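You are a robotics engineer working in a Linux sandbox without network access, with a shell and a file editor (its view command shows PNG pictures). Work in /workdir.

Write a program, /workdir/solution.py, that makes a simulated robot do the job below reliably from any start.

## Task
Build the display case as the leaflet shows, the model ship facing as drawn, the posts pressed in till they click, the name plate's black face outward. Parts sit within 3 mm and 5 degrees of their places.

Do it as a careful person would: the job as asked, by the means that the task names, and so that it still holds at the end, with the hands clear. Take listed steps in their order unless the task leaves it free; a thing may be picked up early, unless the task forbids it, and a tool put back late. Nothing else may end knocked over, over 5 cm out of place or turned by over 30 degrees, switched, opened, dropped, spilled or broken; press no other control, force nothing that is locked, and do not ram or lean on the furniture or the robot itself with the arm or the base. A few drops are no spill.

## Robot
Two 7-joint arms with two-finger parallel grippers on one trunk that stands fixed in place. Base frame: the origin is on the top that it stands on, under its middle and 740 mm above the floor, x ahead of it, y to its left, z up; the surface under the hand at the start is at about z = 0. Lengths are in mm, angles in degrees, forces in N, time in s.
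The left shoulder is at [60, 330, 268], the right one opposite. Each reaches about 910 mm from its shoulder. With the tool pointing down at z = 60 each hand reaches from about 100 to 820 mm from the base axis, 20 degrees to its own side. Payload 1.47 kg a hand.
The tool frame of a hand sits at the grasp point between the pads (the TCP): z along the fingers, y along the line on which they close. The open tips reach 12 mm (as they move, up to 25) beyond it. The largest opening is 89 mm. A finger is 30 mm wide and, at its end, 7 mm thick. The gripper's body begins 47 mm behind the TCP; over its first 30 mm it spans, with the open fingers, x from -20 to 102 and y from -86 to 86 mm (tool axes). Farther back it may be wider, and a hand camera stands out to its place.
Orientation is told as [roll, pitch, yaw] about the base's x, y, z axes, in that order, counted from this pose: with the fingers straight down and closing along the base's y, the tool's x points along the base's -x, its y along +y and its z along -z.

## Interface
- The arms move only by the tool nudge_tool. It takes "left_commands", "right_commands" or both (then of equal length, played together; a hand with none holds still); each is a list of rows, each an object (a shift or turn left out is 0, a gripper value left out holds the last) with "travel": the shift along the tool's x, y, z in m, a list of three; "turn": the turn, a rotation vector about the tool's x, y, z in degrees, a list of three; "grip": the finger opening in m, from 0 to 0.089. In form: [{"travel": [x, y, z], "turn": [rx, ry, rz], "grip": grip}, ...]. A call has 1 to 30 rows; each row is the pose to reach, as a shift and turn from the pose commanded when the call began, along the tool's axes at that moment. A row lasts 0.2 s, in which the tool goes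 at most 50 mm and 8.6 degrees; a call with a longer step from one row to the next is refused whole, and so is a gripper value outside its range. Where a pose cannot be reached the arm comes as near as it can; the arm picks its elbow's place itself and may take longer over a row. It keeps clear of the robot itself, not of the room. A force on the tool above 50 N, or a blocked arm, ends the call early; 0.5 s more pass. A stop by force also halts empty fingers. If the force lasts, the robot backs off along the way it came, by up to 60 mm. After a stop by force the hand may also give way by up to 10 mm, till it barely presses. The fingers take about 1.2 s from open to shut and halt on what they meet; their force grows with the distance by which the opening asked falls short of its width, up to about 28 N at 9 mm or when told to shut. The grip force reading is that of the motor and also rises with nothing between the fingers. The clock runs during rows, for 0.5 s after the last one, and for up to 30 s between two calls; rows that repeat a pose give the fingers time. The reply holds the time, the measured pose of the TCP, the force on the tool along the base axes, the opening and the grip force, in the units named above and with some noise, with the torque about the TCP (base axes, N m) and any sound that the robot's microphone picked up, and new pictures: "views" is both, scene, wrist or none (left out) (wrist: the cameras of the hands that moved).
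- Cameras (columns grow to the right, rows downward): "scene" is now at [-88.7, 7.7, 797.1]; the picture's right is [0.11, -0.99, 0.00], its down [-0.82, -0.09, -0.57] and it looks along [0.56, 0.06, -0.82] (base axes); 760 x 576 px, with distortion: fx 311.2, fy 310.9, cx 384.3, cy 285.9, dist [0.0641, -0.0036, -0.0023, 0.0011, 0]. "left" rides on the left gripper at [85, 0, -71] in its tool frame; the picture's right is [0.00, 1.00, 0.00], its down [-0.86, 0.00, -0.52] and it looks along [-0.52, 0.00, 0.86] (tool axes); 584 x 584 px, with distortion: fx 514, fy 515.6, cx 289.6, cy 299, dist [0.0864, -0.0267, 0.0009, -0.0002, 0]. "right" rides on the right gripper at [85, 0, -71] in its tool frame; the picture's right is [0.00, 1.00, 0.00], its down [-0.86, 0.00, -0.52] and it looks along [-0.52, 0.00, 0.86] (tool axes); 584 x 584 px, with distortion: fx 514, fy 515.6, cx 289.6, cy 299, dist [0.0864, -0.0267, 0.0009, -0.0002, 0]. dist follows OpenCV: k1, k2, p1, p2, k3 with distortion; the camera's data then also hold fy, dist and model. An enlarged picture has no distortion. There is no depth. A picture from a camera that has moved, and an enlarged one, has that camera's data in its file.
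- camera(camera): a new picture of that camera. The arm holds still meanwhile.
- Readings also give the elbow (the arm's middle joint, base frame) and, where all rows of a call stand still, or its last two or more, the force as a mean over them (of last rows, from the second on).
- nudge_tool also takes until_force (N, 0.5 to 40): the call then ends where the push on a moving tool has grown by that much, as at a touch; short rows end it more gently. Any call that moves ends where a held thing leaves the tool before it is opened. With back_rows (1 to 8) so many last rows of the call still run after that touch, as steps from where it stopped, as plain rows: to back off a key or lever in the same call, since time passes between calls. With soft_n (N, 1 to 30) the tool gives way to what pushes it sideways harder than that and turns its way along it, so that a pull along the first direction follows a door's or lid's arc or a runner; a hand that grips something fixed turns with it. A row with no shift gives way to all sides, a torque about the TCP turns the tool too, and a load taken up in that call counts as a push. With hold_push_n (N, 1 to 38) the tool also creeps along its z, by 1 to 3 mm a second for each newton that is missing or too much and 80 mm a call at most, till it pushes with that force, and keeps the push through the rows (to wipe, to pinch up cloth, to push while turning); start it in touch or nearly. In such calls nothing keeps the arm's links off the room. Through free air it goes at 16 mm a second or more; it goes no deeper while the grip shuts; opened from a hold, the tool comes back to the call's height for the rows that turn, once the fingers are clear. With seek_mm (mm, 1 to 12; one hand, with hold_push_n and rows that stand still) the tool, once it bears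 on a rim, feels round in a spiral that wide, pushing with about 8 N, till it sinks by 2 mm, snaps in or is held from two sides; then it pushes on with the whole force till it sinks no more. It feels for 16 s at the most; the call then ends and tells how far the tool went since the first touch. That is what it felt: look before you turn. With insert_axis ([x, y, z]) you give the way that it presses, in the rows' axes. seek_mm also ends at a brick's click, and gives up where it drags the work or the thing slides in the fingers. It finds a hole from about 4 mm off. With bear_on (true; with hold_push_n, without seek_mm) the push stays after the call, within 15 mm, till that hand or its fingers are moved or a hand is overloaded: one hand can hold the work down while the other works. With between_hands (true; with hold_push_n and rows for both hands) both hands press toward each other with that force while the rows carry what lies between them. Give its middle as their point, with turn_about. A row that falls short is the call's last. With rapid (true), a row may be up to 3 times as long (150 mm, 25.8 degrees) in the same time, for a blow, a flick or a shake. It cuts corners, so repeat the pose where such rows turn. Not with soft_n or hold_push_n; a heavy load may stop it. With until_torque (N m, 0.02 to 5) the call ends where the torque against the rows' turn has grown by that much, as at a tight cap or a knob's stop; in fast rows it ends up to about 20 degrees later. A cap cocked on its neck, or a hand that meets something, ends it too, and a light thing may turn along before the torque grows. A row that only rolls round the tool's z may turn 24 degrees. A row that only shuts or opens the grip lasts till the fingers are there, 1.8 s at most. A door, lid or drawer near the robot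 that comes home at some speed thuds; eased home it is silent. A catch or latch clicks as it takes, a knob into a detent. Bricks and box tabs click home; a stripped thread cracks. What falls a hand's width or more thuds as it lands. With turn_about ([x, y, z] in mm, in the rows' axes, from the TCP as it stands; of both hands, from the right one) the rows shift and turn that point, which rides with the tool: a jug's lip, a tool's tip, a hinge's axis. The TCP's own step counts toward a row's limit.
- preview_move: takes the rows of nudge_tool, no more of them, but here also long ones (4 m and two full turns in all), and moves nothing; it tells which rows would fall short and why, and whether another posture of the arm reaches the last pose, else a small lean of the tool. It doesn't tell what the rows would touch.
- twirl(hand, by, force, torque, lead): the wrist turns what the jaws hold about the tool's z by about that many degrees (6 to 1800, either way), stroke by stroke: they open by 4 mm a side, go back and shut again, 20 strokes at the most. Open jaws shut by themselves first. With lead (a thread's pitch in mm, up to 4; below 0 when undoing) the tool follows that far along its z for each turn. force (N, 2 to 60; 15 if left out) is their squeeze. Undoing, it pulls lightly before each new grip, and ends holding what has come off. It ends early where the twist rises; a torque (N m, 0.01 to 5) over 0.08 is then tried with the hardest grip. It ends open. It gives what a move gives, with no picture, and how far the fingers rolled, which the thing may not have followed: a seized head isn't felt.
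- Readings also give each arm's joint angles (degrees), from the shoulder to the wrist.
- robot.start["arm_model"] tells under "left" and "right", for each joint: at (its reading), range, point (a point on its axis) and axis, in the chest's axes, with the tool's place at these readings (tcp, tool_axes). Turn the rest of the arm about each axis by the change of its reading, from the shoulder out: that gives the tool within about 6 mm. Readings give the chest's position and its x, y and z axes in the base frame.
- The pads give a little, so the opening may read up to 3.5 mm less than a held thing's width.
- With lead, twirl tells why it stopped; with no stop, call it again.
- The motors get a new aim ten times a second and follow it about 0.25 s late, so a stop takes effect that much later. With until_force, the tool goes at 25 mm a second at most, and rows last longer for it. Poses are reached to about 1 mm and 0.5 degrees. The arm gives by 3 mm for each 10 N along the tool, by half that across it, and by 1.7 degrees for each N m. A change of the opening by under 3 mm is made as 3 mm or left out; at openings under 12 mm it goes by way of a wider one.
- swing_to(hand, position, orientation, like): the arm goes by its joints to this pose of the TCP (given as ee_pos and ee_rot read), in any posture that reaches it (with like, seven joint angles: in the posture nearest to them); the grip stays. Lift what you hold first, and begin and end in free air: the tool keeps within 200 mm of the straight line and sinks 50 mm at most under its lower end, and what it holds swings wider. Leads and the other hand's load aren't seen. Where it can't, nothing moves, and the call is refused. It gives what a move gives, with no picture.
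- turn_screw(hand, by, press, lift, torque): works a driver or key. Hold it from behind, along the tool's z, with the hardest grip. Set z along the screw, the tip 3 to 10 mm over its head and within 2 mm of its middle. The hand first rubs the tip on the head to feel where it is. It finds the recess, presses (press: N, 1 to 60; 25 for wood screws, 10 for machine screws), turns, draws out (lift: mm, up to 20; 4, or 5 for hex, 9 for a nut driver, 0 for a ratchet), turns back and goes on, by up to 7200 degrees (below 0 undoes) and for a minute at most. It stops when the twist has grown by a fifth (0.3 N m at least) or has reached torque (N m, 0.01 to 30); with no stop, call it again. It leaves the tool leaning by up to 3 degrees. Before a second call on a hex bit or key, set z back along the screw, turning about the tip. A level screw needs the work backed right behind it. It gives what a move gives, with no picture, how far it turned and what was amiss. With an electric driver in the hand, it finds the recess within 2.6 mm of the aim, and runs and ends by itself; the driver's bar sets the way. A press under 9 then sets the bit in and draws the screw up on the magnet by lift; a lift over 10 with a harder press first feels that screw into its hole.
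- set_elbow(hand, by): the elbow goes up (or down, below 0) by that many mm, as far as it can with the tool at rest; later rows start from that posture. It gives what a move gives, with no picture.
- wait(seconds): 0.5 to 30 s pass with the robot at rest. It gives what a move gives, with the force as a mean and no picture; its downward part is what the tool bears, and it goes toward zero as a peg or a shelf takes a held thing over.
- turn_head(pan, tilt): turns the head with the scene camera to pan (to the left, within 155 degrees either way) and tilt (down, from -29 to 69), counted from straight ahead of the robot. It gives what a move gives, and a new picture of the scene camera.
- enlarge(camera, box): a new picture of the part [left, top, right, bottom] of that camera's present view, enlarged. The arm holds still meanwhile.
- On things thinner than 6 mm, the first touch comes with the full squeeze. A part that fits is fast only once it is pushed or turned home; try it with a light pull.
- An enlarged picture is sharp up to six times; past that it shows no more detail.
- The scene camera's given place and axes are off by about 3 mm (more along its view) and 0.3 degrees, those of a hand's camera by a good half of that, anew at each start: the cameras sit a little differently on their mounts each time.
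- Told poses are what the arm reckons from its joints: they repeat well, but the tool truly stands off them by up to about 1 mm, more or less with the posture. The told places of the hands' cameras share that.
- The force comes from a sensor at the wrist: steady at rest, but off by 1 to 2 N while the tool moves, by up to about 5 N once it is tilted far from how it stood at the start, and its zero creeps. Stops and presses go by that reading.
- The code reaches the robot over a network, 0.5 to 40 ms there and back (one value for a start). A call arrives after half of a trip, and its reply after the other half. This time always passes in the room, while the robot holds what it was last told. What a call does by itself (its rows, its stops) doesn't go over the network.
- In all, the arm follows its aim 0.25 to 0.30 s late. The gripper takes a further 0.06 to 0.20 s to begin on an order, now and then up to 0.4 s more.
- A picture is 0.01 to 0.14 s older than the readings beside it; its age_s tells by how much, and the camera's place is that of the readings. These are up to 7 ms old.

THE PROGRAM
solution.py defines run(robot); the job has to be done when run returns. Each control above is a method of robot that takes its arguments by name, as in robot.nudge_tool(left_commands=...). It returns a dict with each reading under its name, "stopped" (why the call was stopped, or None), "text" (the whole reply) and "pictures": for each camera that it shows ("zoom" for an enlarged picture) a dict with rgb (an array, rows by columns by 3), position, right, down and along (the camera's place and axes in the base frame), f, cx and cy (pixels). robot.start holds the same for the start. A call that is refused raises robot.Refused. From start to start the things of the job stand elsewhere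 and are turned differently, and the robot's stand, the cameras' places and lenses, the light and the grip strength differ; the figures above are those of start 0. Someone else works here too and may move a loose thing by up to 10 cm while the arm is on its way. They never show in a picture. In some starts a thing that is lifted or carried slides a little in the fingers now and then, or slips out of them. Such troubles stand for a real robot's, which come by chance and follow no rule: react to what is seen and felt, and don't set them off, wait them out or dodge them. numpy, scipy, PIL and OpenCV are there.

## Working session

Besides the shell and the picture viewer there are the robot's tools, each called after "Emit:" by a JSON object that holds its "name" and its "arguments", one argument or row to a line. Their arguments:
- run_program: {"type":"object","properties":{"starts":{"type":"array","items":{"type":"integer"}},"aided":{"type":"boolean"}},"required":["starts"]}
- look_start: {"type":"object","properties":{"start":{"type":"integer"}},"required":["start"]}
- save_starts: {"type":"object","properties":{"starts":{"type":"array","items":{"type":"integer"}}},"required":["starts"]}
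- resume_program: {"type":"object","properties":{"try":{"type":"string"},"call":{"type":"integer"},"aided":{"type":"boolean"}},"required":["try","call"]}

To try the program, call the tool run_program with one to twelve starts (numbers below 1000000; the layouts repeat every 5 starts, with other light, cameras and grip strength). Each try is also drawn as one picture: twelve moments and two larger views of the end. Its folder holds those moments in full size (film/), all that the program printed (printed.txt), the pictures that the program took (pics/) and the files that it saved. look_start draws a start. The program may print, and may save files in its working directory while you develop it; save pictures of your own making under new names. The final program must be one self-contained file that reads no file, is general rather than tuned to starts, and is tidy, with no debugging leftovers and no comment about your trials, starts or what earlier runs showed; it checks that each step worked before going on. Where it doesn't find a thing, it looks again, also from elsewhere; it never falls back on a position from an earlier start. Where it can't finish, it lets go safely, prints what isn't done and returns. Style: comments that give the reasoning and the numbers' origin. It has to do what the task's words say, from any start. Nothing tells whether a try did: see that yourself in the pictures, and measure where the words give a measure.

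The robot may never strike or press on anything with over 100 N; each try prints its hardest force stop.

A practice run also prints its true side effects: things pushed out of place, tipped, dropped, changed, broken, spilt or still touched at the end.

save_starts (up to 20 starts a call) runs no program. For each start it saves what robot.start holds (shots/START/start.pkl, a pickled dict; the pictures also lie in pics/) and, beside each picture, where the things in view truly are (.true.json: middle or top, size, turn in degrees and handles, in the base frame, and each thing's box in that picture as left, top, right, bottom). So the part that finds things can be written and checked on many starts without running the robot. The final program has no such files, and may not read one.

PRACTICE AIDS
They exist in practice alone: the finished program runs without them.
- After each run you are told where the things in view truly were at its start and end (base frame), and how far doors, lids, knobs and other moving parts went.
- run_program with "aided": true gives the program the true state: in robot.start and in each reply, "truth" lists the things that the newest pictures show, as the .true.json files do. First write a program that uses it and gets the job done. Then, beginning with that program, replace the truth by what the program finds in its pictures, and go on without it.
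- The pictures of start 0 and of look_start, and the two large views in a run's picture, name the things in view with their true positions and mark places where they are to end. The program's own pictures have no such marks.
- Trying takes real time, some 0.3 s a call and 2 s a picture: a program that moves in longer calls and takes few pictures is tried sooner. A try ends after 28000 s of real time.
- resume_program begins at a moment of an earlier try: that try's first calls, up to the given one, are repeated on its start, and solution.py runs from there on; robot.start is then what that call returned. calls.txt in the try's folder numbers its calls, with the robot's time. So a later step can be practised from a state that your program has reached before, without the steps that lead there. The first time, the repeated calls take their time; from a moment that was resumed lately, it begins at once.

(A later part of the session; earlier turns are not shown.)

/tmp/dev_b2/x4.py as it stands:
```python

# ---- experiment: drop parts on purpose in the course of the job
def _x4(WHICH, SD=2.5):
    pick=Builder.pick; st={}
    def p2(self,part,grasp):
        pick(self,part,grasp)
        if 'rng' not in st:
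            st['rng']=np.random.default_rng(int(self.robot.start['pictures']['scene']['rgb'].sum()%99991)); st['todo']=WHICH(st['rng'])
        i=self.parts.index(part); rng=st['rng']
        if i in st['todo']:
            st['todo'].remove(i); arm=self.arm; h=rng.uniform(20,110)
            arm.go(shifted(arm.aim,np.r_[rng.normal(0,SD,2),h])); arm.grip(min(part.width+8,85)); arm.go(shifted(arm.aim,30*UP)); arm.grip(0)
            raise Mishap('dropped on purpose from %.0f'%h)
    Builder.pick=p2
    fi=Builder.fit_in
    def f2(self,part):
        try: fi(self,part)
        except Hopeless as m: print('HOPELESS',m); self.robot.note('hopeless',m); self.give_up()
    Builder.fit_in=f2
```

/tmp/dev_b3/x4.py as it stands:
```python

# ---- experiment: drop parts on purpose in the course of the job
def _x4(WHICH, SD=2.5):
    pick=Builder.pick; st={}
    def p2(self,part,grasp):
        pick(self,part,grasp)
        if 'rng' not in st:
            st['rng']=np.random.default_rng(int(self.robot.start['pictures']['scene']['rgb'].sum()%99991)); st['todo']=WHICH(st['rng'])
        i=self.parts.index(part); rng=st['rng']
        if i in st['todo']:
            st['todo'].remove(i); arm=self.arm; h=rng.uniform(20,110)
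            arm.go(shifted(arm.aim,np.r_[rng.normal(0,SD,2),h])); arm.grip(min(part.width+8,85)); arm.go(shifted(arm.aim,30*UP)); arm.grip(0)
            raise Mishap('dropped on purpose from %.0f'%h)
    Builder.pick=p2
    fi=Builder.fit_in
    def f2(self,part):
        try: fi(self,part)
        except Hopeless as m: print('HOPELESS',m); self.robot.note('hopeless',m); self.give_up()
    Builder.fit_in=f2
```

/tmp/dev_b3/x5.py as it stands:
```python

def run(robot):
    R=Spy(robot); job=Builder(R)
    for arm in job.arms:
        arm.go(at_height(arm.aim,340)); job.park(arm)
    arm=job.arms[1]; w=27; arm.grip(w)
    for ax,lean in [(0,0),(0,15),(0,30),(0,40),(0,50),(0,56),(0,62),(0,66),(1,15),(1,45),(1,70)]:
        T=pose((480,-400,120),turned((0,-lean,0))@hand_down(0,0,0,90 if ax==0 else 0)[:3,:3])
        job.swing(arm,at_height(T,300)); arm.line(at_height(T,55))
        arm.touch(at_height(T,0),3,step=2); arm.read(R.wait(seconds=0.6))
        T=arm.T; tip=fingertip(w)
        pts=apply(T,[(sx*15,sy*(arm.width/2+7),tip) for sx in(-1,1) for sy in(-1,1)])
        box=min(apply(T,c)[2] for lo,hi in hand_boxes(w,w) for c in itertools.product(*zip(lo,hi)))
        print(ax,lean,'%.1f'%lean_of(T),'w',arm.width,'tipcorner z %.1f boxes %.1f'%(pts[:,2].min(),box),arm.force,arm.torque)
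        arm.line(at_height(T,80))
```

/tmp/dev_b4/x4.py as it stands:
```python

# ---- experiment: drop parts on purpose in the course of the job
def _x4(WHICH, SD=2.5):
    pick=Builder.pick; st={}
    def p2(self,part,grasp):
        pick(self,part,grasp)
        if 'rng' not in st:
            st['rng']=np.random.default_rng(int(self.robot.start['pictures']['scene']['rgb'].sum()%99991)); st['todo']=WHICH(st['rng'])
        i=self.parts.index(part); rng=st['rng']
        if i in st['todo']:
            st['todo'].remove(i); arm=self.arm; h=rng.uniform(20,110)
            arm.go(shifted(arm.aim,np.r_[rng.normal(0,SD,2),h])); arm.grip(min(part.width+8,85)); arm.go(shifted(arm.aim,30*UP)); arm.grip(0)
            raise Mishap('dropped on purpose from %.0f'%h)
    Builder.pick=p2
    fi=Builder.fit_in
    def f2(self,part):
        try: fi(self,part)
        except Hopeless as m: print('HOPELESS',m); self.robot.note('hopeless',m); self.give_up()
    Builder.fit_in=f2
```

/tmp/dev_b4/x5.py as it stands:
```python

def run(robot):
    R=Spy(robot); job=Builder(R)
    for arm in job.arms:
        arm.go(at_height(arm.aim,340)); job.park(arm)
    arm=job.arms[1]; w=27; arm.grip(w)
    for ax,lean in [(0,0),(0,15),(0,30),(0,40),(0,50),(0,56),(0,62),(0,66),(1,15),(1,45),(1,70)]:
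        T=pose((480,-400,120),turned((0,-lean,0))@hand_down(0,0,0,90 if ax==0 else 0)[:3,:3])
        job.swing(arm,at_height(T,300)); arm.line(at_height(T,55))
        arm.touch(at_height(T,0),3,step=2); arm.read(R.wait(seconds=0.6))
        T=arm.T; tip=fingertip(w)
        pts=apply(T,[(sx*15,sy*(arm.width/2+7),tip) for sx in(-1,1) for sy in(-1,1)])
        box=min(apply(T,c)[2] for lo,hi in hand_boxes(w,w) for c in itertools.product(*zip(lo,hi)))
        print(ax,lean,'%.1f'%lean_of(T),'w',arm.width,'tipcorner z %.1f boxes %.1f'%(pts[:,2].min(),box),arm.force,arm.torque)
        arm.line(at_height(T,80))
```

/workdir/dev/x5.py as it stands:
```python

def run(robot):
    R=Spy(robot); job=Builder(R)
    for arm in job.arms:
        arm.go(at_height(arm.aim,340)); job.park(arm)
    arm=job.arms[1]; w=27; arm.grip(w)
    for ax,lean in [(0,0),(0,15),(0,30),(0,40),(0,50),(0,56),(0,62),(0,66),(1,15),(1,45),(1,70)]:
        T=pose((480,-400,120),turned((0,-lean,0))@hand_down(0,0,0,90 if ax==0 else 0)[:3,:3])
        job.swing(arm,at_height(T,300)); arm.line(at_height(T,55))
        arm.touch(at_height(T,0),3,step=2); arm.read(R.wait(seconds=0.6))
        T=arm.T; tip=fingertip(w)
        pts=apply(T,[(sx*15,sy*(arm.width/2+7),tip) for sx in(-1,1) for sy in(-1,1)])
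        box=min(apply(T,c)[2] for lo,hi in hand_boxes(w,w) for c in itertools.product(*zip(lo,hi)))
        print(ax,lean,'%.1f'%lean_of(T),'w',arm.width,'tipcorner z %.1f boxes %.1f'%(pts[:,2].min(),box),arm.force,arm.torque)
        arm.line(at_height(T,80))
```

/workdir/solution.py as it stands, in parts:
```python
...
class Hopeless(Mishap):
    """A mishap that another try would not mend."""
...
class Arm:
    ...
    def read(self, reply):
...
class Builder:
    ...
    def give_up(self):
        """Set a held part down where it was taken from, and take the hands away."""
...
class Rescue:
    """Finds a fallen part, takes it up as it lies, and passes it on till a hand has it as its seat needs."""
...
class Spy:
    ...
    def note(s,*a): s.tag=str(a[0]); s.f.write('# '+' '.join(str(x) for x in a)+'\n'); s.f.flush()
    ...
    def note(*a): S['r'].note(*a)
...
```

```bash
cd /workdir; grep -l "passed its limit" runs/0[123]*/log.txt | wc -l; grep -o "passed its limit at [0-9]* N" runs/0[123]*/log.txt | awk '$5>=40' | sort | uniq -c | head -20; echo; for f in runs/0[123]*/log.txt; do awk -v f=$f '/^# [a-z]/{t=$0} t~/press_home post/&&/hold_push/{print f, $0}' $f; done | sed -E "s/runs.//; s/.log.txt//; s/t=.*hold_push_n': ([0-9]+).*p=\[[^,]*, [^,]*, ([^]]*)\].*F=\[[^,]*, [^,]*, ([^]]*)\].*q=\[[^]]*\]/\1 z=\2 F=\3/" | cut -c1-120; grep -n -B3 -A16 "^# press_home post" runs/030_*/log.txt | cut -d- -f3- | cut -c1-200 | head -30
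```

```text
1
      1 runs/030_start62/log.txt:passed its limit at 50 N

014_start12 106 16 z=139.2 F=17.2  
014_start12 107 22 z=139.2 F=22.9  
014_start12 108 30 z=139.0 F=29.4  
014_start14 125 16 z=138.5 F=16.2  ['heard: snap']
027_start37 212 16 z=138.3 F=17.1  ['heard: snap']
030_start62 145 16 z=138.4 F=16.1  ['heard: snap']
138 t=216.0 nudge l  n=1 [0.0, 0.0, 0.0] g=0.034 | p=[419.4, 192.2, 96.3] r=[-0.3, 0.2, 163.8] F=[-0.5, 0.3, 0.5] M=[-0.04, -0.07, 0.01] w=34.0 gf=0.1 q=[24, -3, -3, 145, 0, 38, 5]  
139 t=217.7 nudge l  n=6 [0.0, 0.0, -45.0] g=None | p=[416.7, 192.9, 133.1] r=[-0.1, -0.2, 163.8] F=[-0.6, 0.6, 0.0] M=[-0.07, -0.08, 0.0] w=34.0 gf=0.2 q=[24, -8, -3, 143, 0, 45, 5]  
140 t=218.5 nudge l  n=1 [3.4, 0.2, -7.7] g=None | p=[420.2, 192.1, 140.7] r=[0.0, -0.2, 163.8] F=[-0.5, 0.4, 0.3] M=[-0.05, -0.08, -0.01] w=34.0 gf=0.1 q=[24, -8, -3, 141, 0, 47, 5]  
runs/030_start62/log.txt:201:# press_home post
141 t=219.2 nudge l  n=1 [-0.2, -0.1, -33.4] g=None | p=[420.7, 191.8, 174.7] r=[-0.1, -0.5, 163.8] F=[-0.9, 0.3, 0.4] M=[-0.05, -0.11, 0.0] w=34.0 gf=0.1 q=[24, -11, -3, 138, 0, 53, 5]  
142 t=220.6 nudge l  n=1 [0.0, 0.0, 0.0] g=0.0 | p=[420.6, 191.9, 174.6] r=[-0.1, -0.5, 163.8] F=[-0.8, 0.3, 0.1] M=[-0.03, -0.1, 0.0] w=0.0 gf=21.4 q=[24, -11, -3, 138, 0, 53, 5]  
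143 t=221.3 nudge l  n=1 [-4.0, -0.5, 0.3] g=None | p=[416.5, 193.0, 174.3] r=[-0.1, -0.5, 163.8] F=[-0.7, 0.4, 0.3] M=[-0.05, -0.1, 0.0] w=0.0 gf=20.9 q=[24, -12, -3, 139, 0, 53, 5]  
144 t=223.7 nudge l {'until_force': 6} n=8 [0.1, -0.2, 39.1] g=None | p=[417.3, 193.4, 139.4] r=[0.0, 0.1, 163.8] F=[-0.4, 0.3, 1.1] M=[-0.03, -0.04, 0.0] w=0.0 gf=21.2 q=[24, -9, -3, 142, 0, 46, 5] s
145 t=225.0 nudge l {'hold_push_n': 16} n=4 [0.0, 0.0, 0.0] g=None | p=[418.2, 193.1, 138.4] r=[0.1, 0.3, 163.8] F=[-3.8, 2.0, 16.1] M=[-0.01, 0.12, -0.01] w=0.0 gf=21.6 q=[24, -9, -3, 142, 0, 45, 5] 
146 t=226.6 nudge l  n=5 [0.0, 0.0, -20.0] g=None | p=[416.6, 193.8, 150.0] r=[0.0, 0.1, 163.8] F=[-0.5, 0.7, 0.2] M=[-0.1, -0.05, -0.01] w=0.0 gf=21.2 q=[24, -10, -3, 142, 0, 48, 5]  
147 t=227.3 nudge l  n=1 [1.7, 0.2, -8.4] g=None | p=[418.6, 193.1, 159.0] r=[0.0, 0.2, 163.8] F=[-0.7, 0.6, 0.1] M=[-0.09, -0.08, 0.0] w=0.0 gf=21.2 q=[24, -11, -3, 141, 0, 50, 5]  
# pick post
148 t=229.8 nudge l  n=1 [0.0, 0.0, 0.0] g=0.034 | p=[418.4, 193.0, 158.5] r=[0.0, 0.1, 163.8] F=[-0.6, 0.4, 0.1] M=[-0.06, -0.08, 0.0] w=34.0 gf=0.2 q=[24, -11, -3, 141, 0, 50, 5]  
149 t=231.3 nudge l  n=5 [0.1, 0.0, -66.1] g=None | p=[418.2, 193.2, 224.1] r=[0.0, 0.1, 163.8] F=[-0.7, 0.4, 0.4] M=[-0.06, -0.08, -0.01] w=34.0 gf=0.1 q=[23, -16, -2, 134, 0, 61, 5]  
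150 t=232.6 swing l {'hand': 'left'} | p=[359.9, 387.2, 241.2] r=[0.0, 0.1, 179.5] F=[-0.3, 0.7, 0.6] M=[-0.11, -0.03, 0.01] w=34.0 gf=0.1 q=[17, -36, -23, 144, -14, 70, 2]  
151 t=233.4 nudge l  n=1 [0.6, 0.3, 0.2] g=None | p=[360.8, 386.3, 241.3] r=[-0.1, 0.0, 179.4] F=[-0.3, 0.5, 0.6] M=[-0.07, -0.03, 0.0] w=34.0 gf=0.0 q=[17, -36, -23, 144, -14, 70, 2]  
152 t=234.7 wait l {'seconds': 0.8} | p=[360.8, 386.3, 241.3] r=[-0.1, 0.0, 179.4] F=[-0.7, 0.6, 0.3] M=[-0.09, -0.08, 0.0] w=34.0 gf=0.0 q=[17, -36, -23, 144, -14, 70, 2]  
153 camera {'camera': 'left'} 
#  settle post tray [0.0, 0.0, 0.1, -0.0] 0.97
154 t=236.1 nudge l  n=1 [-37.7, -0.1, -0.0] g=None | p=[323.4, 386.8, 241.1] r=[-0.2, 0.2, 179.3] F=[-0.8, 0.4, 0.4] M=[-0.06, -0.1, 0.0] w=34.0 gf=0.0 q=[15, -45, -21, 149, -16, 74, 3]  
```

```bash
cd /workdir; for f in runs/0[123]*/log.txt; do awk -v f=$f '/^# [a-z]/{t=$0} /held thing left/{print f, t, "::", $0}' $f; done | sed -E "s/runs.//; s/.log.txt//; s/t=[0-9.]* //; s/ r=\[.*//; s/g=None \| //" | cut -c1-150; grep -n "left the tool" runs/029_start58/calls.txt; ls runs | wc -l
```

```text
014_start13 # pick lid :: 340 nudge l  n=6 [-0.0, 0.0, -20.0] p=[438.2, 262.6, 62.9]
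014_start13 # pick lid :: #  MISHAP stopped in row 6 (left hand): the held thing left the tool; the commanded pose is now the measured one
015_start13 # carry wide pane :: 318 nudge r  n=7 [0.0, 0.0, -120.9] p=[403.3, -204.9, 215.1]
015_start13 # carry wide pane :: #  MISHAP stopped in row 6 (right hand): the held thing left the tool; the commanded pose is now the measured one
016_start25 # carry narrow pane :: 257 nudge r  n=7 [0.2, -0.0, -120.8] p=[444.6, -214.8, 214.3]
016_start25 # carry narrow pane :: #  MISHAP stopped in row 6 (right hand): the held thing left the tool; the commanded pose is now the measured one
016_start25 # carry name plate :: 420 nudge r  n=8 [-42.7, -0.0, -159.4] p=[539.8, -209.5, 187.4]
016_start25 # carry name plate :: #  MISHAP stopped in row 6 (right hand): the held thing left the tool; the commanded pose is now the measured one
016_start26 # carry name plate :: 346 nudge l  n=8 [-42.8, 0.3, -159.5] p=[344.3, -52.0, 187.0]
016_start26 # carry name plate :: #  MISHAP stopped in row 6 (left hand): the held thing left the tool; the commanded pose is now the measured one
016_start34 # carry narrow pane :: 252 nudge r  n=14 [214.9, -37.0, 0.1] p=[443.9, -221.0, 227.0]
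016_start34 # carry narrow pane :: #  MISHAP stopped in row 1 (right hand): the held thing left the tool; the commanded pose is now the measured one
022_start5 # take_up wide pane :: 446 nudge r  n=10 [-0.1, 1.0, -171.1] p=[396.3, -216.5, 218.0]
022_start5 # take_up wide pane :: #  MISHAP stopped in row 6 (right hand): the held thing left the tool; the commanded pose is now the measured one
026_start13 # carry ship :: 79 nudge l {'until_force': 4} n=6 [-0.1, 0.2, 25.2] p=[401.1, 39.1, 106.8]
026_start13 # carry ship :: #  MISHAP stopped in row 1 (left hand): the held thing left the tool; the commanded pose is now the measured one
026_start25 # pick name plate :: 372 nudge r  n=6 [-5.2, -0.0, -19.3] p=[540.5, -209.1, 59.7]
026_start25 # pick name plate :: #  MISHAP stopped in row 6 (right hand): the held thing left the tool; the commanded pose is now the measured one
026_start26 # carry narrow pane :: 239 nudge l  n=7 [-0.0, -0.0, -120.7] p=[265.6, 3.0, 196.5]
026_start26 # carry narrow pane :: #  MISHAP stopped in row 5 (left hand): the held thing left the tool; the commanded pose is now the measured one
027_start36 # carry ship :: 85 nudge l  n=6 [0.1, -0.2, 98.6] p=[478.3, 197.6, 110.2]
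027_start36 # carry ship :: #  MISHAP stopped in row 6 (left hand): the held thing left the tool; the commanded pose is now the measured one
027_start43 # carry narrow pane :: 277 nudge r  n=7 [-0.0, -0.0, -120.8] p=[488.3, -209.3, 190.9]
027_start43 # carry narrow pane :: #  MISHAP stopped in row 5 (right hand): the held thing left the tool; the commanded pose is now the measured one
124
```

```bash
cd /workdir; grep -h cpu runs/030_*/log.txt | tr '\n' ' '; python3 - <<'E'
s=open('/workdir/dev/x4.py').read()
s=s.replace("        except Hopeless as m: print('HOPELESS',m); self.robot.note('hopeless',m); self.give_up()\n","        except Hopeless as m: print('HOPELESS',m); self.robot.note('hopeless',m); raise\n")
s+='''    lr=Rescue.look_round; T0=time.time()
    def l2(self,spot):
        if time.time()-T0>80*60: raise Hopeless('practice time is up')
        return lr(self,spot)
    Rescue.look_round=l2
'''
open('/workdir/dev/x5.py','w').write(s)
E
dev/mk; cat dev/x5.py >> solution.py; echo '_x4(lambda r: [6+r.integers(2),r.choice([5,8,8]),10],1)' >> solution.py; python3 -c "import solution"; rm -rf __pycache__
```

```text
#  cpu 74 #  cpu 108 #  cpu 73 #  cpu 74 #  cpu 72 #  cpu 68 #  cpu 80 #  cpu 90 #  cpu 83 #  cpu 78 #  cpu 69 #  cpu 76 
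```

Emit:
{"name": "run_program", "arguments": {
  "starts": [5,6,7,8,9,10,11,12],
  "aided": true
}}

```text
start 5: the program ran to its end; ended at 871 s after 503 calls; force stops 0; side effects: none; picture: runs/031_start5/film.png
truly, at the start (base frame, mm): plinth middle [438.0, 8.0, 11.0], turned 95.0 degrees; star backdrop middle [359.0, -219.0, 53.0], turned 93.0 degrees; wide pane middle [402.0, -216.0, 53.0], turned 93.0 degrees; narrow pane middle [445.0, -214.0, 53.0], turned 93.0 degrees; narrow pane middle [488.0, -212.0, 53.0], turned 93.0 degrees; name plate middle [531.0, -210.0, 20.0], turned 93.0 degrees; model ship middle [546.0, 260.0, 35.0], turned 87.0 degrees; case lid middle [438.0, 265.0, 20.0], turned 87.0 degrees; corner post middle [338.0, 199.0, 60.0], turned 87.0 degrees; corner post middle [340.0, 247.0, 60.0], turned 87.0 degrees; corner post middle [343.0, 295.0, 60.0], turned 87.0 degrees; corner post middle [346.0, 343.0, 60.0], turned 87.0 degrees; pane tray middle [444.0, -214.0, 11.0], turned 93.0 degrees; display case leaflet middle [188.0, 60.0, 133.0], turned 90.0 degrees; post tray middle [454.0, 264.0, 10.0], turned 87.0 degrees
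truly, at the end (base frame, mm): plinth middle [439.0, 9.0, 11.0], turned 95.0 degrees; star backdrop middle [390.0, 4.0, 67.0], turned 95.0 degrees; wide pane middle [473.0, 12.0, 67.0], turned 95.0 degrees; narrow pane middle [427.0, 69.0, 67.0], turned 5.0 degrees; narrow pane middle [436.0, -54.0, 67.0], turned 5.0 degrees; name plate middle [494.0, 13.0, 26.0], turned 95.0 degrees; model ship middle [432.0, 9.0, 46.0], turned 95.0 degrees; case lid middle [432.0, 8.0, 122.0], turned 95.0 degrees; corner post middle [395.0, -57.0, 62.0], turned 5.0 degrees; corner post middle [385.0, 66.0, 62.0], turned 95.0 degrees; corner post middle [479.0, -50.0, 62.0], turned 5.0 degrees; corner post middle [468.0, 73.0, 62.0], turned 95.0 degrees; post tray middle [454.0, 264.0, 10.0], turned 87.0 degrees; pane tray middle [444.0, -214.0, 11.0], turned 93.0 degrees
narrow pane: dropped on purpose from 61
narrow pane: the left hand cannot get to [481.  29. 488.]
wide pane: dropped on purpose from 41
name plate: dropped on purpose from 29

start 6: the program ran to its end; ended at 1069 s after 458 calls; force stops 0; side effects: none; picture: runs/031_start6/film.png
truly, at the start (base frame, mm): plinth middle [480.0, 190.0, 11.0], turned 42.0 degrees; star backdrop middle [194.0, 50.0, 53.0], turned 56.0 degrees; wide pane middle [230.0, 26.0, 53.0], turned 56.0 degrees; narrow pane middle [265.0, 2.0, 53.0], turned 56.0 degrees; narrow pane middle [301.0, -22.0, 53.0], turned 56.0 degrees; name plate middle [337.0, -46.0, 20.0], turned 56.0 degrees; model ship middle [699.0, 302.0, 35.0], turned 48.0 degrees; case lid middle [619.0, 373.0, 20.0], turned 48.0 degrees; corner post middle [499.0, 384.0, 60.0], turned 48.0 degrees; corner post middle [531.0, 420.0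, 60.0], turned 48.0 degrees; corner post middle [564.0, 456.0, 60.0], turned 48.0 degrees; corner post middle [596.0, 491.0, 60.0], turned 48.0 degrees; display case leaflet middle [322.0, 489.0, 133.0], turned 55.0 degrees; post tray middle [630.0, 363.0, 10.0], turned 48.0 degrees; pane tray middle [265.0, 2.0, 11.0], turned 56.0 degrees
truly, at the end (base frame, mm): plinth middle [480.0, 191.0, 11.0], turned 42.0 degrees; star backdrop middle [169.0, 151.0, 7.0], turned 62.0 degrees; wide pane middle [230.0, 26.0, 53.0], turned 56.0 degrees; narrow pane middle [265.0, 2.0, 53.0], turned 56.0 degrees; narrow pane middle [301.0, -22.0, 53.0], turned 56.0 degrees; name plate middle [337.0, -46.0, 20.0], turned 56.0 degrees; model ship middle [476.0, 196.0, 46.0], turned 42.0 degrees; case lid middle [618.0, 373.0, 20.0], turned 48.0 degrees; corner post middle [401.0, 186.0, 62.0], turned -48.0 degrees; corner post middle [493.0, 268.0, 62.0], turned 42.0 degrees; corner post middle [457.0, 123.0, 62.0], turned 42.0 degrees; corner post middle [549.0, 206.0, 62.0], turned 42.0 degrees; display case leaflet middle [322.0, 489.0, 133.0], turned 55.0 degrees; post tray middle [630.0, 363.0, 10.0], turned 48.0 degrees
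post: stopped in row 6 (left hand): the held thing left the tool; the commanded pose is now the measured one
star backdrop: dropped on purpose from 109
star backdrop: the fingers closed to 0.0 mm, not on the star backdrop
star backdrop: the fingers closed to 0.0 mm, not on the star backdrop
star backdrop: the fingers closed to 0.0 mm, not on the star backdrop
star backdrop: the fingers closed to 0.0 mm, not on the star backdrop
star backdrop: the fingers closed to 0.0 mm, not on the star backdrop
HOPELESS the star backdrop lies where the fingers cannot get hold of it
star backdrop: the star backdrop lies where the fingers cannot get hold of it
Stopped: the star backdrop lies where the fingers cannot get hold of it
Not done: star backdrop, narrow pane, narrow pane, wide pane, lid, name plate

start 7: the program ran to its end; ended at 1110 s after 578 calls; force stops 0; side effects: none; picture: runs/031_start7/film.png
truly, at the start (base frame, mm): plinth middle [447.0, 121.0, 11.0], turned 74.0 degrees; star backdrop middle [350.0, -102.0, 53.0], turned 91.0 degrees; wide pane middle [393.0, -102.0, 53.0], turned 91.0 degrees; narrow pane middle [436.0, -101.0, 53.0], turned 91.0 degrees; narrow pane middle [479.0, -101.0, 53.0], turned 91.0 degrees; name plate middle [522.0, -100.0, 20.0], turned 91.0 degrees; model ship middle [526.0, 362.0, 35.0], turned 89.0 degrees; case lid middle [418.0, 362.0, 20.0], turned 89.0 degrees; corner post middle [322.0, 291.0, 60.0], turned 89.0 degrees; corner post middle [322.0, 339.0, 60.0], turned 89.0 degrees; corner post middle [323.0, 387.0, 60.0], turned 89.0 degrees; corner post middle [323.0, 435.0, 60.0], turned 89.0 degrees; post tray middle [434.0, 362.0, 10.0], turned 89.0 degrees; pane tray middle [435.0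, -101.0, 11.0], turned 91.0 degrees; display case leaflet middle [165.0, -9.0, 133.0], turned 90.0 degrees
truly, at the end (base frame, mm): plinth middle [447.0, 121.0, 11.0], turned 74.0 degrees; star backdrop middle [396.0, -19.0, 53.0], turned 103.0 degrees; wide pane middle [395.0, -102.0, 53.0], turned 91.0 degrees; narrow pane middle [436.0, -101.0, 53.0], turned 91.0 degrees; narrow pane middle [479.0, -101.0, 53.0], turned 91.0 degrees; name plate middle [522.0, -100.0, 20.0], turned 91.0 degrees; model ship middle [441.0, 124.0, 46.0], turned 74.0 degrees; case lid middle [418.0, 362.0, 20.0], turned 89.0 degrees; corner post middle [383.0, 75.0, 62.0], turned 74.0 degrees; corner post middle [417.0, 194.0, 62.0], turned 74.0 degrees; corner post middle [464.0, 52.0, 62.0], turned 74.0 degrees; corner post middle [498.0, 171.0, 62.0], turned 74.0 degrees; post tray middle [434.0, 362.0, 10.0], turned 89.0 degrees
star backdrop: dropped on purpose from 90
star backdrop: the right hand cannot get to [481. -29. 487.]
star backdrop: the right hand cannot get to [481. -29. 487.]
star backdrop: the right hand cannot get to [481. -29. 487.]
star backdrop: the right hand cannot get to [481. -29. 487.]
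star backdrop: the right hand cannot get to [481. -29. 487.]
star backdrop: the right hand cannot get to [481. -29. 487.]
star backdrop: the right hand cannot get to [481. -29. 487.]
star backdrop: the right hand cannot get to [481. -29. 487.]
star backdrop: the right hand cannot get to [481. -29. 487.]
star backdrop: the right hand cannot get to [482. -30. 487.]
star backdrop: the right hand cannot get to [482. -30. 487.]
star backdrop: the right hand cannot get to [482. -30. 487.]
star backdrop: the right hand cannot get to [486. -34. 487.]
star backdrop: the right hand cannot get to [486. -34. 487.]
star backdrop: the right hand cannot get to [486. -34. 487.]
Stopped: the right hand cannot get to [486. -34. 487.]
Not done: star backdrop, narrow pane, narrow pane, wide pane, lid, name plate

start 8: the program ran to its end; ended at 699 s after 317 calls; force stops 0; side effects: none; picture: runs/031_start8/film.png
truly, at the start (base frame, mm): plinth middle [408.0, 36.0, 11.0], turned 96.0 degrees; star backdrop middle [361.0, -203.0, 53.0], turned 88.0 degrees; wide pane middle [404.0, -205.0, 53.0], turned 88.0 degrees; narrow pane middle [447.0, -207.0, 53.0], turned 88.0 degrees; narrow pane middle [490.0, -209.0, 53.0], turned 88.0 degrees; name plate middle [533.0, -210.0, 20.0], turned 88.0 degrees; model ship middle [546.0, 263.0, 35.0], turned 89.0 degrees; case lid middle [438.0, 263.0, 20.0], turned 89.0 degrees; corner post middle [341.0, 192.0, 60.0], turned 89.0 degrees; corner post middle [341.0, 240.0, 60.0], turned 89.0 degrees; corner post middle [342.0, 288.0, 60.0], turned 89.0 degrees; corner post middle [342.0, 336.0, 60.0], turned 89.0 degrees; post tray middle [454.0, 263.0, 10.0], turned 89.0 degrees; pane tray middle [446.0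, -207.0, 11.0], turned 88.0 degrees; display case leaflet middle [178.0, 38.0, 133.0], turned 95.0 degrees
truly, at the end (base frame, mm): plinth middle [409.0, 36.0, 11.0], turned 96.0 degrees; star backdrop middle [361.0, 31.0, 67.0], turned 96.0 degrees; wide pane middle [404.0, -205.0, 53.0], turned 88.0 degrees; narrow pane middle [435.0, -206.0, 61.0], turned 88.0 degrees; narrow pane middle [490.0, -209.0, 53.0], turned 88.0 degrees; name plate middle [533.0, -210.0, 20.0], turned 88.0 degrees; model ship middle [402.0, 37.0, 46.0], turned 96.0 degrees; case lid middle [438.0, 263.0, 20.0], turned 89.0 degrees; corner post middle [367.0, -31.0, 62.0], turned 6.0 degrees; corner post middle [354.0, 92.0, 62.0], turned 6.0 degrees; corner post middle [450.0, -22.0, 62.0], turned 6.0 degrees; corner post middle [437.0, 101.0, 62.0], turned 96.0 degrees; post tray middle [454.0, 263.0, 10.0], turned 89.0 degrees; pane tray middle [446.0, -207.0, 11.0], turned 88.0 degrees
narrow pane: dropped on purpose from 93
HOPELESS the narrow pane is not to be found
narrow pane: the narrow pane is not to be found
Stopped: the narrow pane is not to be found
Not done: narrow pane, narrow pane, wide pane, lid, name plate

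start 9: the program ran to its end; ended at 2086 s after 804 calls; force stops 0; side effects: none; picture: runs/031_start9/film.png
truly, at the start (base frame, mm): plinth middle [395.0, -6.0, 11.0], turned 93.0 degrees; star backdrop middle [359.0, -216.0, 53.0], turned 86.0 degrees; wide pane middle [401.0, -219.0, 53.0], turned 86.0 degrees; narrow pane middle [444.0, -222.0, 53.0], turned 86.0 degrees; narrow pane middle [487.0, -225.0, 53.0], turned 86.0 degrees; name plate middle [530.0, -228.0, 20.0], turned 86.0 degrees; model ship middle [520.0, 249.0, 35.0], turned 85.0 degrees; case lid middle [412.0, 257.0, 20.0], turned 85.0 degrees; corner post middle [311.0, 193.0, 60.0], turned 85.0 degrees; corner post middle [315.0, 241.0, 60.0], turned 85.0 degrees; corner post middle [319.0, 289.0, 60.0], turned 85.0 degrees; corner post middle [322.0, 337.0, 60.0], turned 85.0 degrees; pane tray middle [443.0, -222.0, 11.0], turned 86.0 degrees; post tray middle [428.0, 256.0, 10.0], turned 85.0 degrees; display case leaflet middle [164.0, -40.0, 133.0], turned 90.0 degrees
truly, at the end (base frame, mm): plinth middle [394.0, -8.0, 11.0], turned 92.0 degrees; star backdrop middle [345.0, -9.0, 67.0], turned 92.0 degrees; wide pane middle [454.0, -211.0, 23.0], turned 86.0 degrees; narrow pane middle [385.0, 54.0, 67.0], turned 1.0 degrees; narrow pane middle [388.0, -70.0, 67.0], turned 2.0 degrees; name plate middle [530.0, -228.0, 20.0], turned 86.0 degrees; model ship middle [387.0, -7.0, 46.0], turned 92.0 degrees; case lid middle [412.0, 257.0, 20.0], turned 85.0 degrees; corner post middle [347.0, -71.0, 62.0], turned 2.0 degrees; corner post middle [343.0, 53.0, 62.0], turned 2.0 degrees; corner post middle [431.0, -68.0, 62.0], turned 2.0 degrees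; corner post middle [427.0, 55.0, 62.0], turned 92.0 degrees; post tray middle [428.0, 256.0, 10.0], turned 85.0 degrees; pane tray middle [443.0, -222.0, 11.0], turned 86.0 degrees
narrow pane: dropped on purpose from 70
wide pane: dropped on purpose from 98
wide pane: the fingers closed to 0.0 mm, not on the wide pane
wide pane: the fingers closed to 0.0 mm, not on the wide pane
wide pane: the fingers closed to 0.0 mm, not on the wide pane
wide pane: the fingers closed to 0.0 mm, not on the wide pane
wide pane: the fingers closed to 0.0 mm, not on the wide pane
wide pane: the fingers closed to 0.0 mm, not on the wide pane
wide pane: stopped in row 24 (right hand): the arm was blocked (upper arm on something outside); the commanded pose is now the measured one
wide pane: the fingers closed to 0.0 mm, not on the wide pane
wide pane: the fingers closed to 0.0 mm, not on the wide pane
wide pane: stopped in row 24 (right hand): the arm was blocked (upper arm on something outside); the commanded pose is now the measured one
wide pane: the fingers closed to 0.0 mm, not on the wide pane
wide pane: the fingers closed to 0.0 mm, not on the wide pane
wide pane: stopped in row 3 (right hand): the arm was blocked (upper arm on something outside); the commanded pose is now the measured one
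wide pane: the fingers closed to 0.0 mm, not on the wide pane
wide pane: the fingers closed to 0.0 mm, not on the wide pane
Stopped: the fingers closed to 0.0 mm, not on the wide pane
Not done: wide pane, lid, name plate

start 10: the program ran to its end; ended at 1045 s after 563 calls; force stops 0; side effects: none; picture: runs/031_start10/film.png
truly, at the start (base frame, mm): plinth middle [438.0, 8.0, 11.0], turned 95.0 degrees; star backdrop middle [359.0, -219.0, 53.0], turned 93.0 degrees; wide pane middle [402.0, -217.0, 53.0], turned 93.0 degrees; narrow pane middle [445.0, -214.0, 53.0], turned 93.0 degrees; narrow pane middle [488.0, -212.0, 53.0], turned 93.0 degrees; name plate middle [531.0, -210.0, 20.0], turned 93.0 degrees; model ship middle [546.0, 260.0, 35.0], turned 87.0 degrees; case lid middle [438.0, 265.0, 20.0], turned 87.0 degrees; corner post middle [338.0, 199.0, 60.0], turned 87.0 degrees; corner post middle [340.0, 247.0, 60.0], turned 87.0 degrees; corner post middle [343.0, 295.0, 60.0], turned 87.0 degrees; corner post middle [346.0, 343.0, 60.0], turned 87.0 degrees; pane tray middle [444.0, -214.0, 11.0], turned 93.0 degrees; post tray middle [454.0, 264.0, 10.0], turned 87.0 degrees; display case leaflet middle [188.0, 60.0, 133.0], turned 90.0 degrees
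truly, at the end (base frame, mm): plinth middle [439.0, 8.0, 11.0], turned 95.0 degrees; star backdrop middle [390.0, 4.0, 67.0], turned 95.0 degrees; wide pane middle [474.0, 10.0, 67.0], turned 95.0 degrees; narrow pane middle [437.0, -54.0, 67.0], turned 5.0 degrees; name plate middle [495.0, 13.0, 26.0], turned 94.0 degrees; model ship middle [432.0, 9.0, 46.0], turned 95.0 degrees; case lid middle [432.0, 7.0, 122.0], turned 95.0 degrees; corner post middle [395.0, -58.0, 62.0], turned 5.0 degrees; corner post middle [385.0, 66.0, 62.0], turned 95.0 degrees; corner post middle [479.0, -51.0, 62.0], turned 5.0 degrees; corner post middle [468.0, 73.0, 62.0], turned 95.0 degrees; post tray middle [454.0, 264.0, 10.0], turned 87.0 degrees; pane tray middle [444.0, -214.0, 11.0], turned 93.0 degrees
narrow pane: dropped on purpose from 82
wide pane: dropped on purpose from 22
name plate: dropped on purpose from 22

start 11: the program ran to its end; ended at 1141 s after 531 calls; force stops 0; side effects: none; picture: runs/031_start11/film.png
truly, at the start (base frame, mm): plinth middle [480.0, 190.0, 11.0], turned 42.0 degrees; star backdrop middle [194.0, 50.0, 53.0], turned 56.0 degrees; wide pane middle [230.0, 26.0, 53.0], turned 56.0 degrees; narrow pane middle [265.0, 2.0, 53.0], turned 56.0 degrees; narrow pane middle [301.0, -22.0, 53.0], turned 56.0 degrees; name plate middle [337.0, -46.0, 20.0], turned 56.0 degrees; model ship middle [699.0, 302.0, 35.0], turned 48.0 degrees; case lid middle [619.0, 373.0, 20.0], turned 48.0 degrees; corner post middle [499.0, 384.0, 60.0], turned 48.0 degrees; corner post middle [531.0, 420.0, 60.0], turned 48.0 degrees; corner post middle [564.0, 456.0, 60.0], turned 48.0 degrees; corner post middle [596.0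, 491.0, 60.0], turned 48.0 degrees; display case leaflet middle [322.0, 489.0, 133.0], turned 55.0 degrees; pane tray middle [265.0, 2.0, 11.0], turned 56.0 degrees; post tray middle [630.0, 363.0, 10.0], turned 48.0 degrees
truly, at the end (base frame, mm): plinth middle [480.0, 189.0, 11.0], turned 42.0 degrees; star backdrop middle [447.0, 225.0, 67.0], turned -138.0 degrees; wide pane middle [171.0, 152.0, 7.0], turned 63.0 degrees; narrow pane middle [522.0, 236.0, 67.0], turned 132.0 degrees; narrow pane middle [430.0, 152.0, 67.0], turned -48.0 degrees; name plate middle [337.0, -46.0, 20.0], turned 56.0 degrees; model ship middle [476.0, 195.0, 46.0], turned 42.0 degrees; case lid middle [619.0, 373.0, 20.0], turned 48.0 degrees; corner post middle [401.0, 183.0, 62.0], turned 42.0 degrees; corner post middle [493.0, 267.0, 62.0], turned 42.0 degrees; corner post middle [458.0, 121.0, 62.0], turned 42.0 degrees; corner post middle [550.0, 205.0, 62.0], turned 42.0 degrees; display case leaflet middle [322.0, 489.0, 133.0], turned 55.0 degrees; post tray middle [630.0, 363.0, 10.0], turned 48.0 degrees
narrow pane: dropped on purpose from 63
wide pane: dropped on purpose from 52
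wide pane: the fingers closed to 0.0 mm, not on the wide pane
wide pane: the fingers closed to 0.0 mm, not on the wide pane
wide pane: the fingers closed to 0.0 mm, not on the wide pane
HOPELESS the wide pane lies where the fingers cannot get hold of it
wide pane: the wide pane lies where the fingers cannot get hold of it
Stopped: the wide pane lies where the fingers cannot get hold of it
Not done: wide pane, lid, name plate

start 12: the program ran to its end; ended at 1623 s after 810 calls; force stops 0; side effects: none; picture: runs/031_start12/film.png
truly, at the start (base frame, mm): plinth middle [447.0, 121.0, 11.0], turned 74.0 degrees; star backdrop middle [350.0, -102.0, 53.0], turned 91.0 degrees; wide pane middle [393.0, -102.0, 53.0], turned 91.0 degrees; narrow pane middle [436.0, -101.0, 53.0], turned 91.0 degrees; narrow pane middle [479.0, -101.0, 53.0], turned 91.0 degrees; name plate middle [522.0, -100.0, 20.0], turned 91.0 degrees; model ship middle [526.0, 362.0, 35.0], turned 89.0 degrees; case lid middle [418.0, 362.0, 20.0], turned 89.0 degrees; corner post middle [322.0, 291.0, 60.0], turned 89.0 degrees; corner post middle [322.0, 339.0, 60.0], turned 89.0 degrees; corner post middle [323.0, 387.0, 60.0], turned 89.0 degrees; corner post middle [323.0, 435.0, 60.0], turned 89.0 degrees; pane tray middle [435.0, -101.0, 11.0], turned 91.0 degrees; post tray middle [434.0, 362.0, 10.0], turned 89.0 degrees; display case leaflet middle [165.0, -9.0, 133.0], turned 90.0 degrees
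truly, at the end (base frame, mm): plinth middle [447.0, 120.0, 11.0], turned 73.0 degrees; star backdrop middle [401.0, 134.0, 67.0], turned 73.0 degrees; wide pane middle [481.0, 109.0, 67.0], turned 73.0 degrees; narrow pane middle [459.0, 181.0, 67.0], turned 163.0 degrees; narrow pane middle [423.0, 63.0, 67.0], turned 163.0 degrees; name plate middle [501.0, -107.0, 7.0], turned 90.0 degrees; model ship middle [441.0, 123.0, 46.0], turned 73.0 degrees; case lid middle [435.0, 124.0, 125.0], turned 73.0 degrees; corner post middle [382.0, 75.0, 62.0], turned 73.0 degrees; corner post middle [419.0, 193.0, 62.0], turned 73.0 degrees; corner post middle [463.0, 50.0, 62.0], turned 73.0 degrees; corner post middle [499.0, 169.0, 62.0], turned 73.0 degrees; post tray middle [434.0, 362.0, 10.0], turned 89.0 degrees
ship: the ship stops 4 mm over its seat
star backdrop: dropped on purpose from 64
narrow pane: dropped on purpose from 95
name plate: dropped on purpose from 51
name plate: the name plate stops 9 mm over its seat
name plate: the name plate stops 8 mm over its seat
name plate: the name plate stops 9 mm over its seat
name plate: the name plate stops 5 mm over its seat
name plate: the name plate stops 7 mm over its seat
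name plate: the name plate stops 9 mm over its seat
name plate: the name plate stops 9 mm over its seat
name plate: the name plate stops 6 mm over its seat
name plate: the name plate stops 4 mm over its seat
name plate: the name plate stops 4 mm over its seat
name plate: the name plate stops 11 mm over its seat
name plate: the name plate stops 11 mm over its seat
name plate: the name plate stops 11 mm over its seat
name plate: the name plate stops 11 mm over its seat
name plate: the name plate stops 15 mm over its seat
Stopped: the name plate stops 15 mm over its seat
Not done: name plate
```

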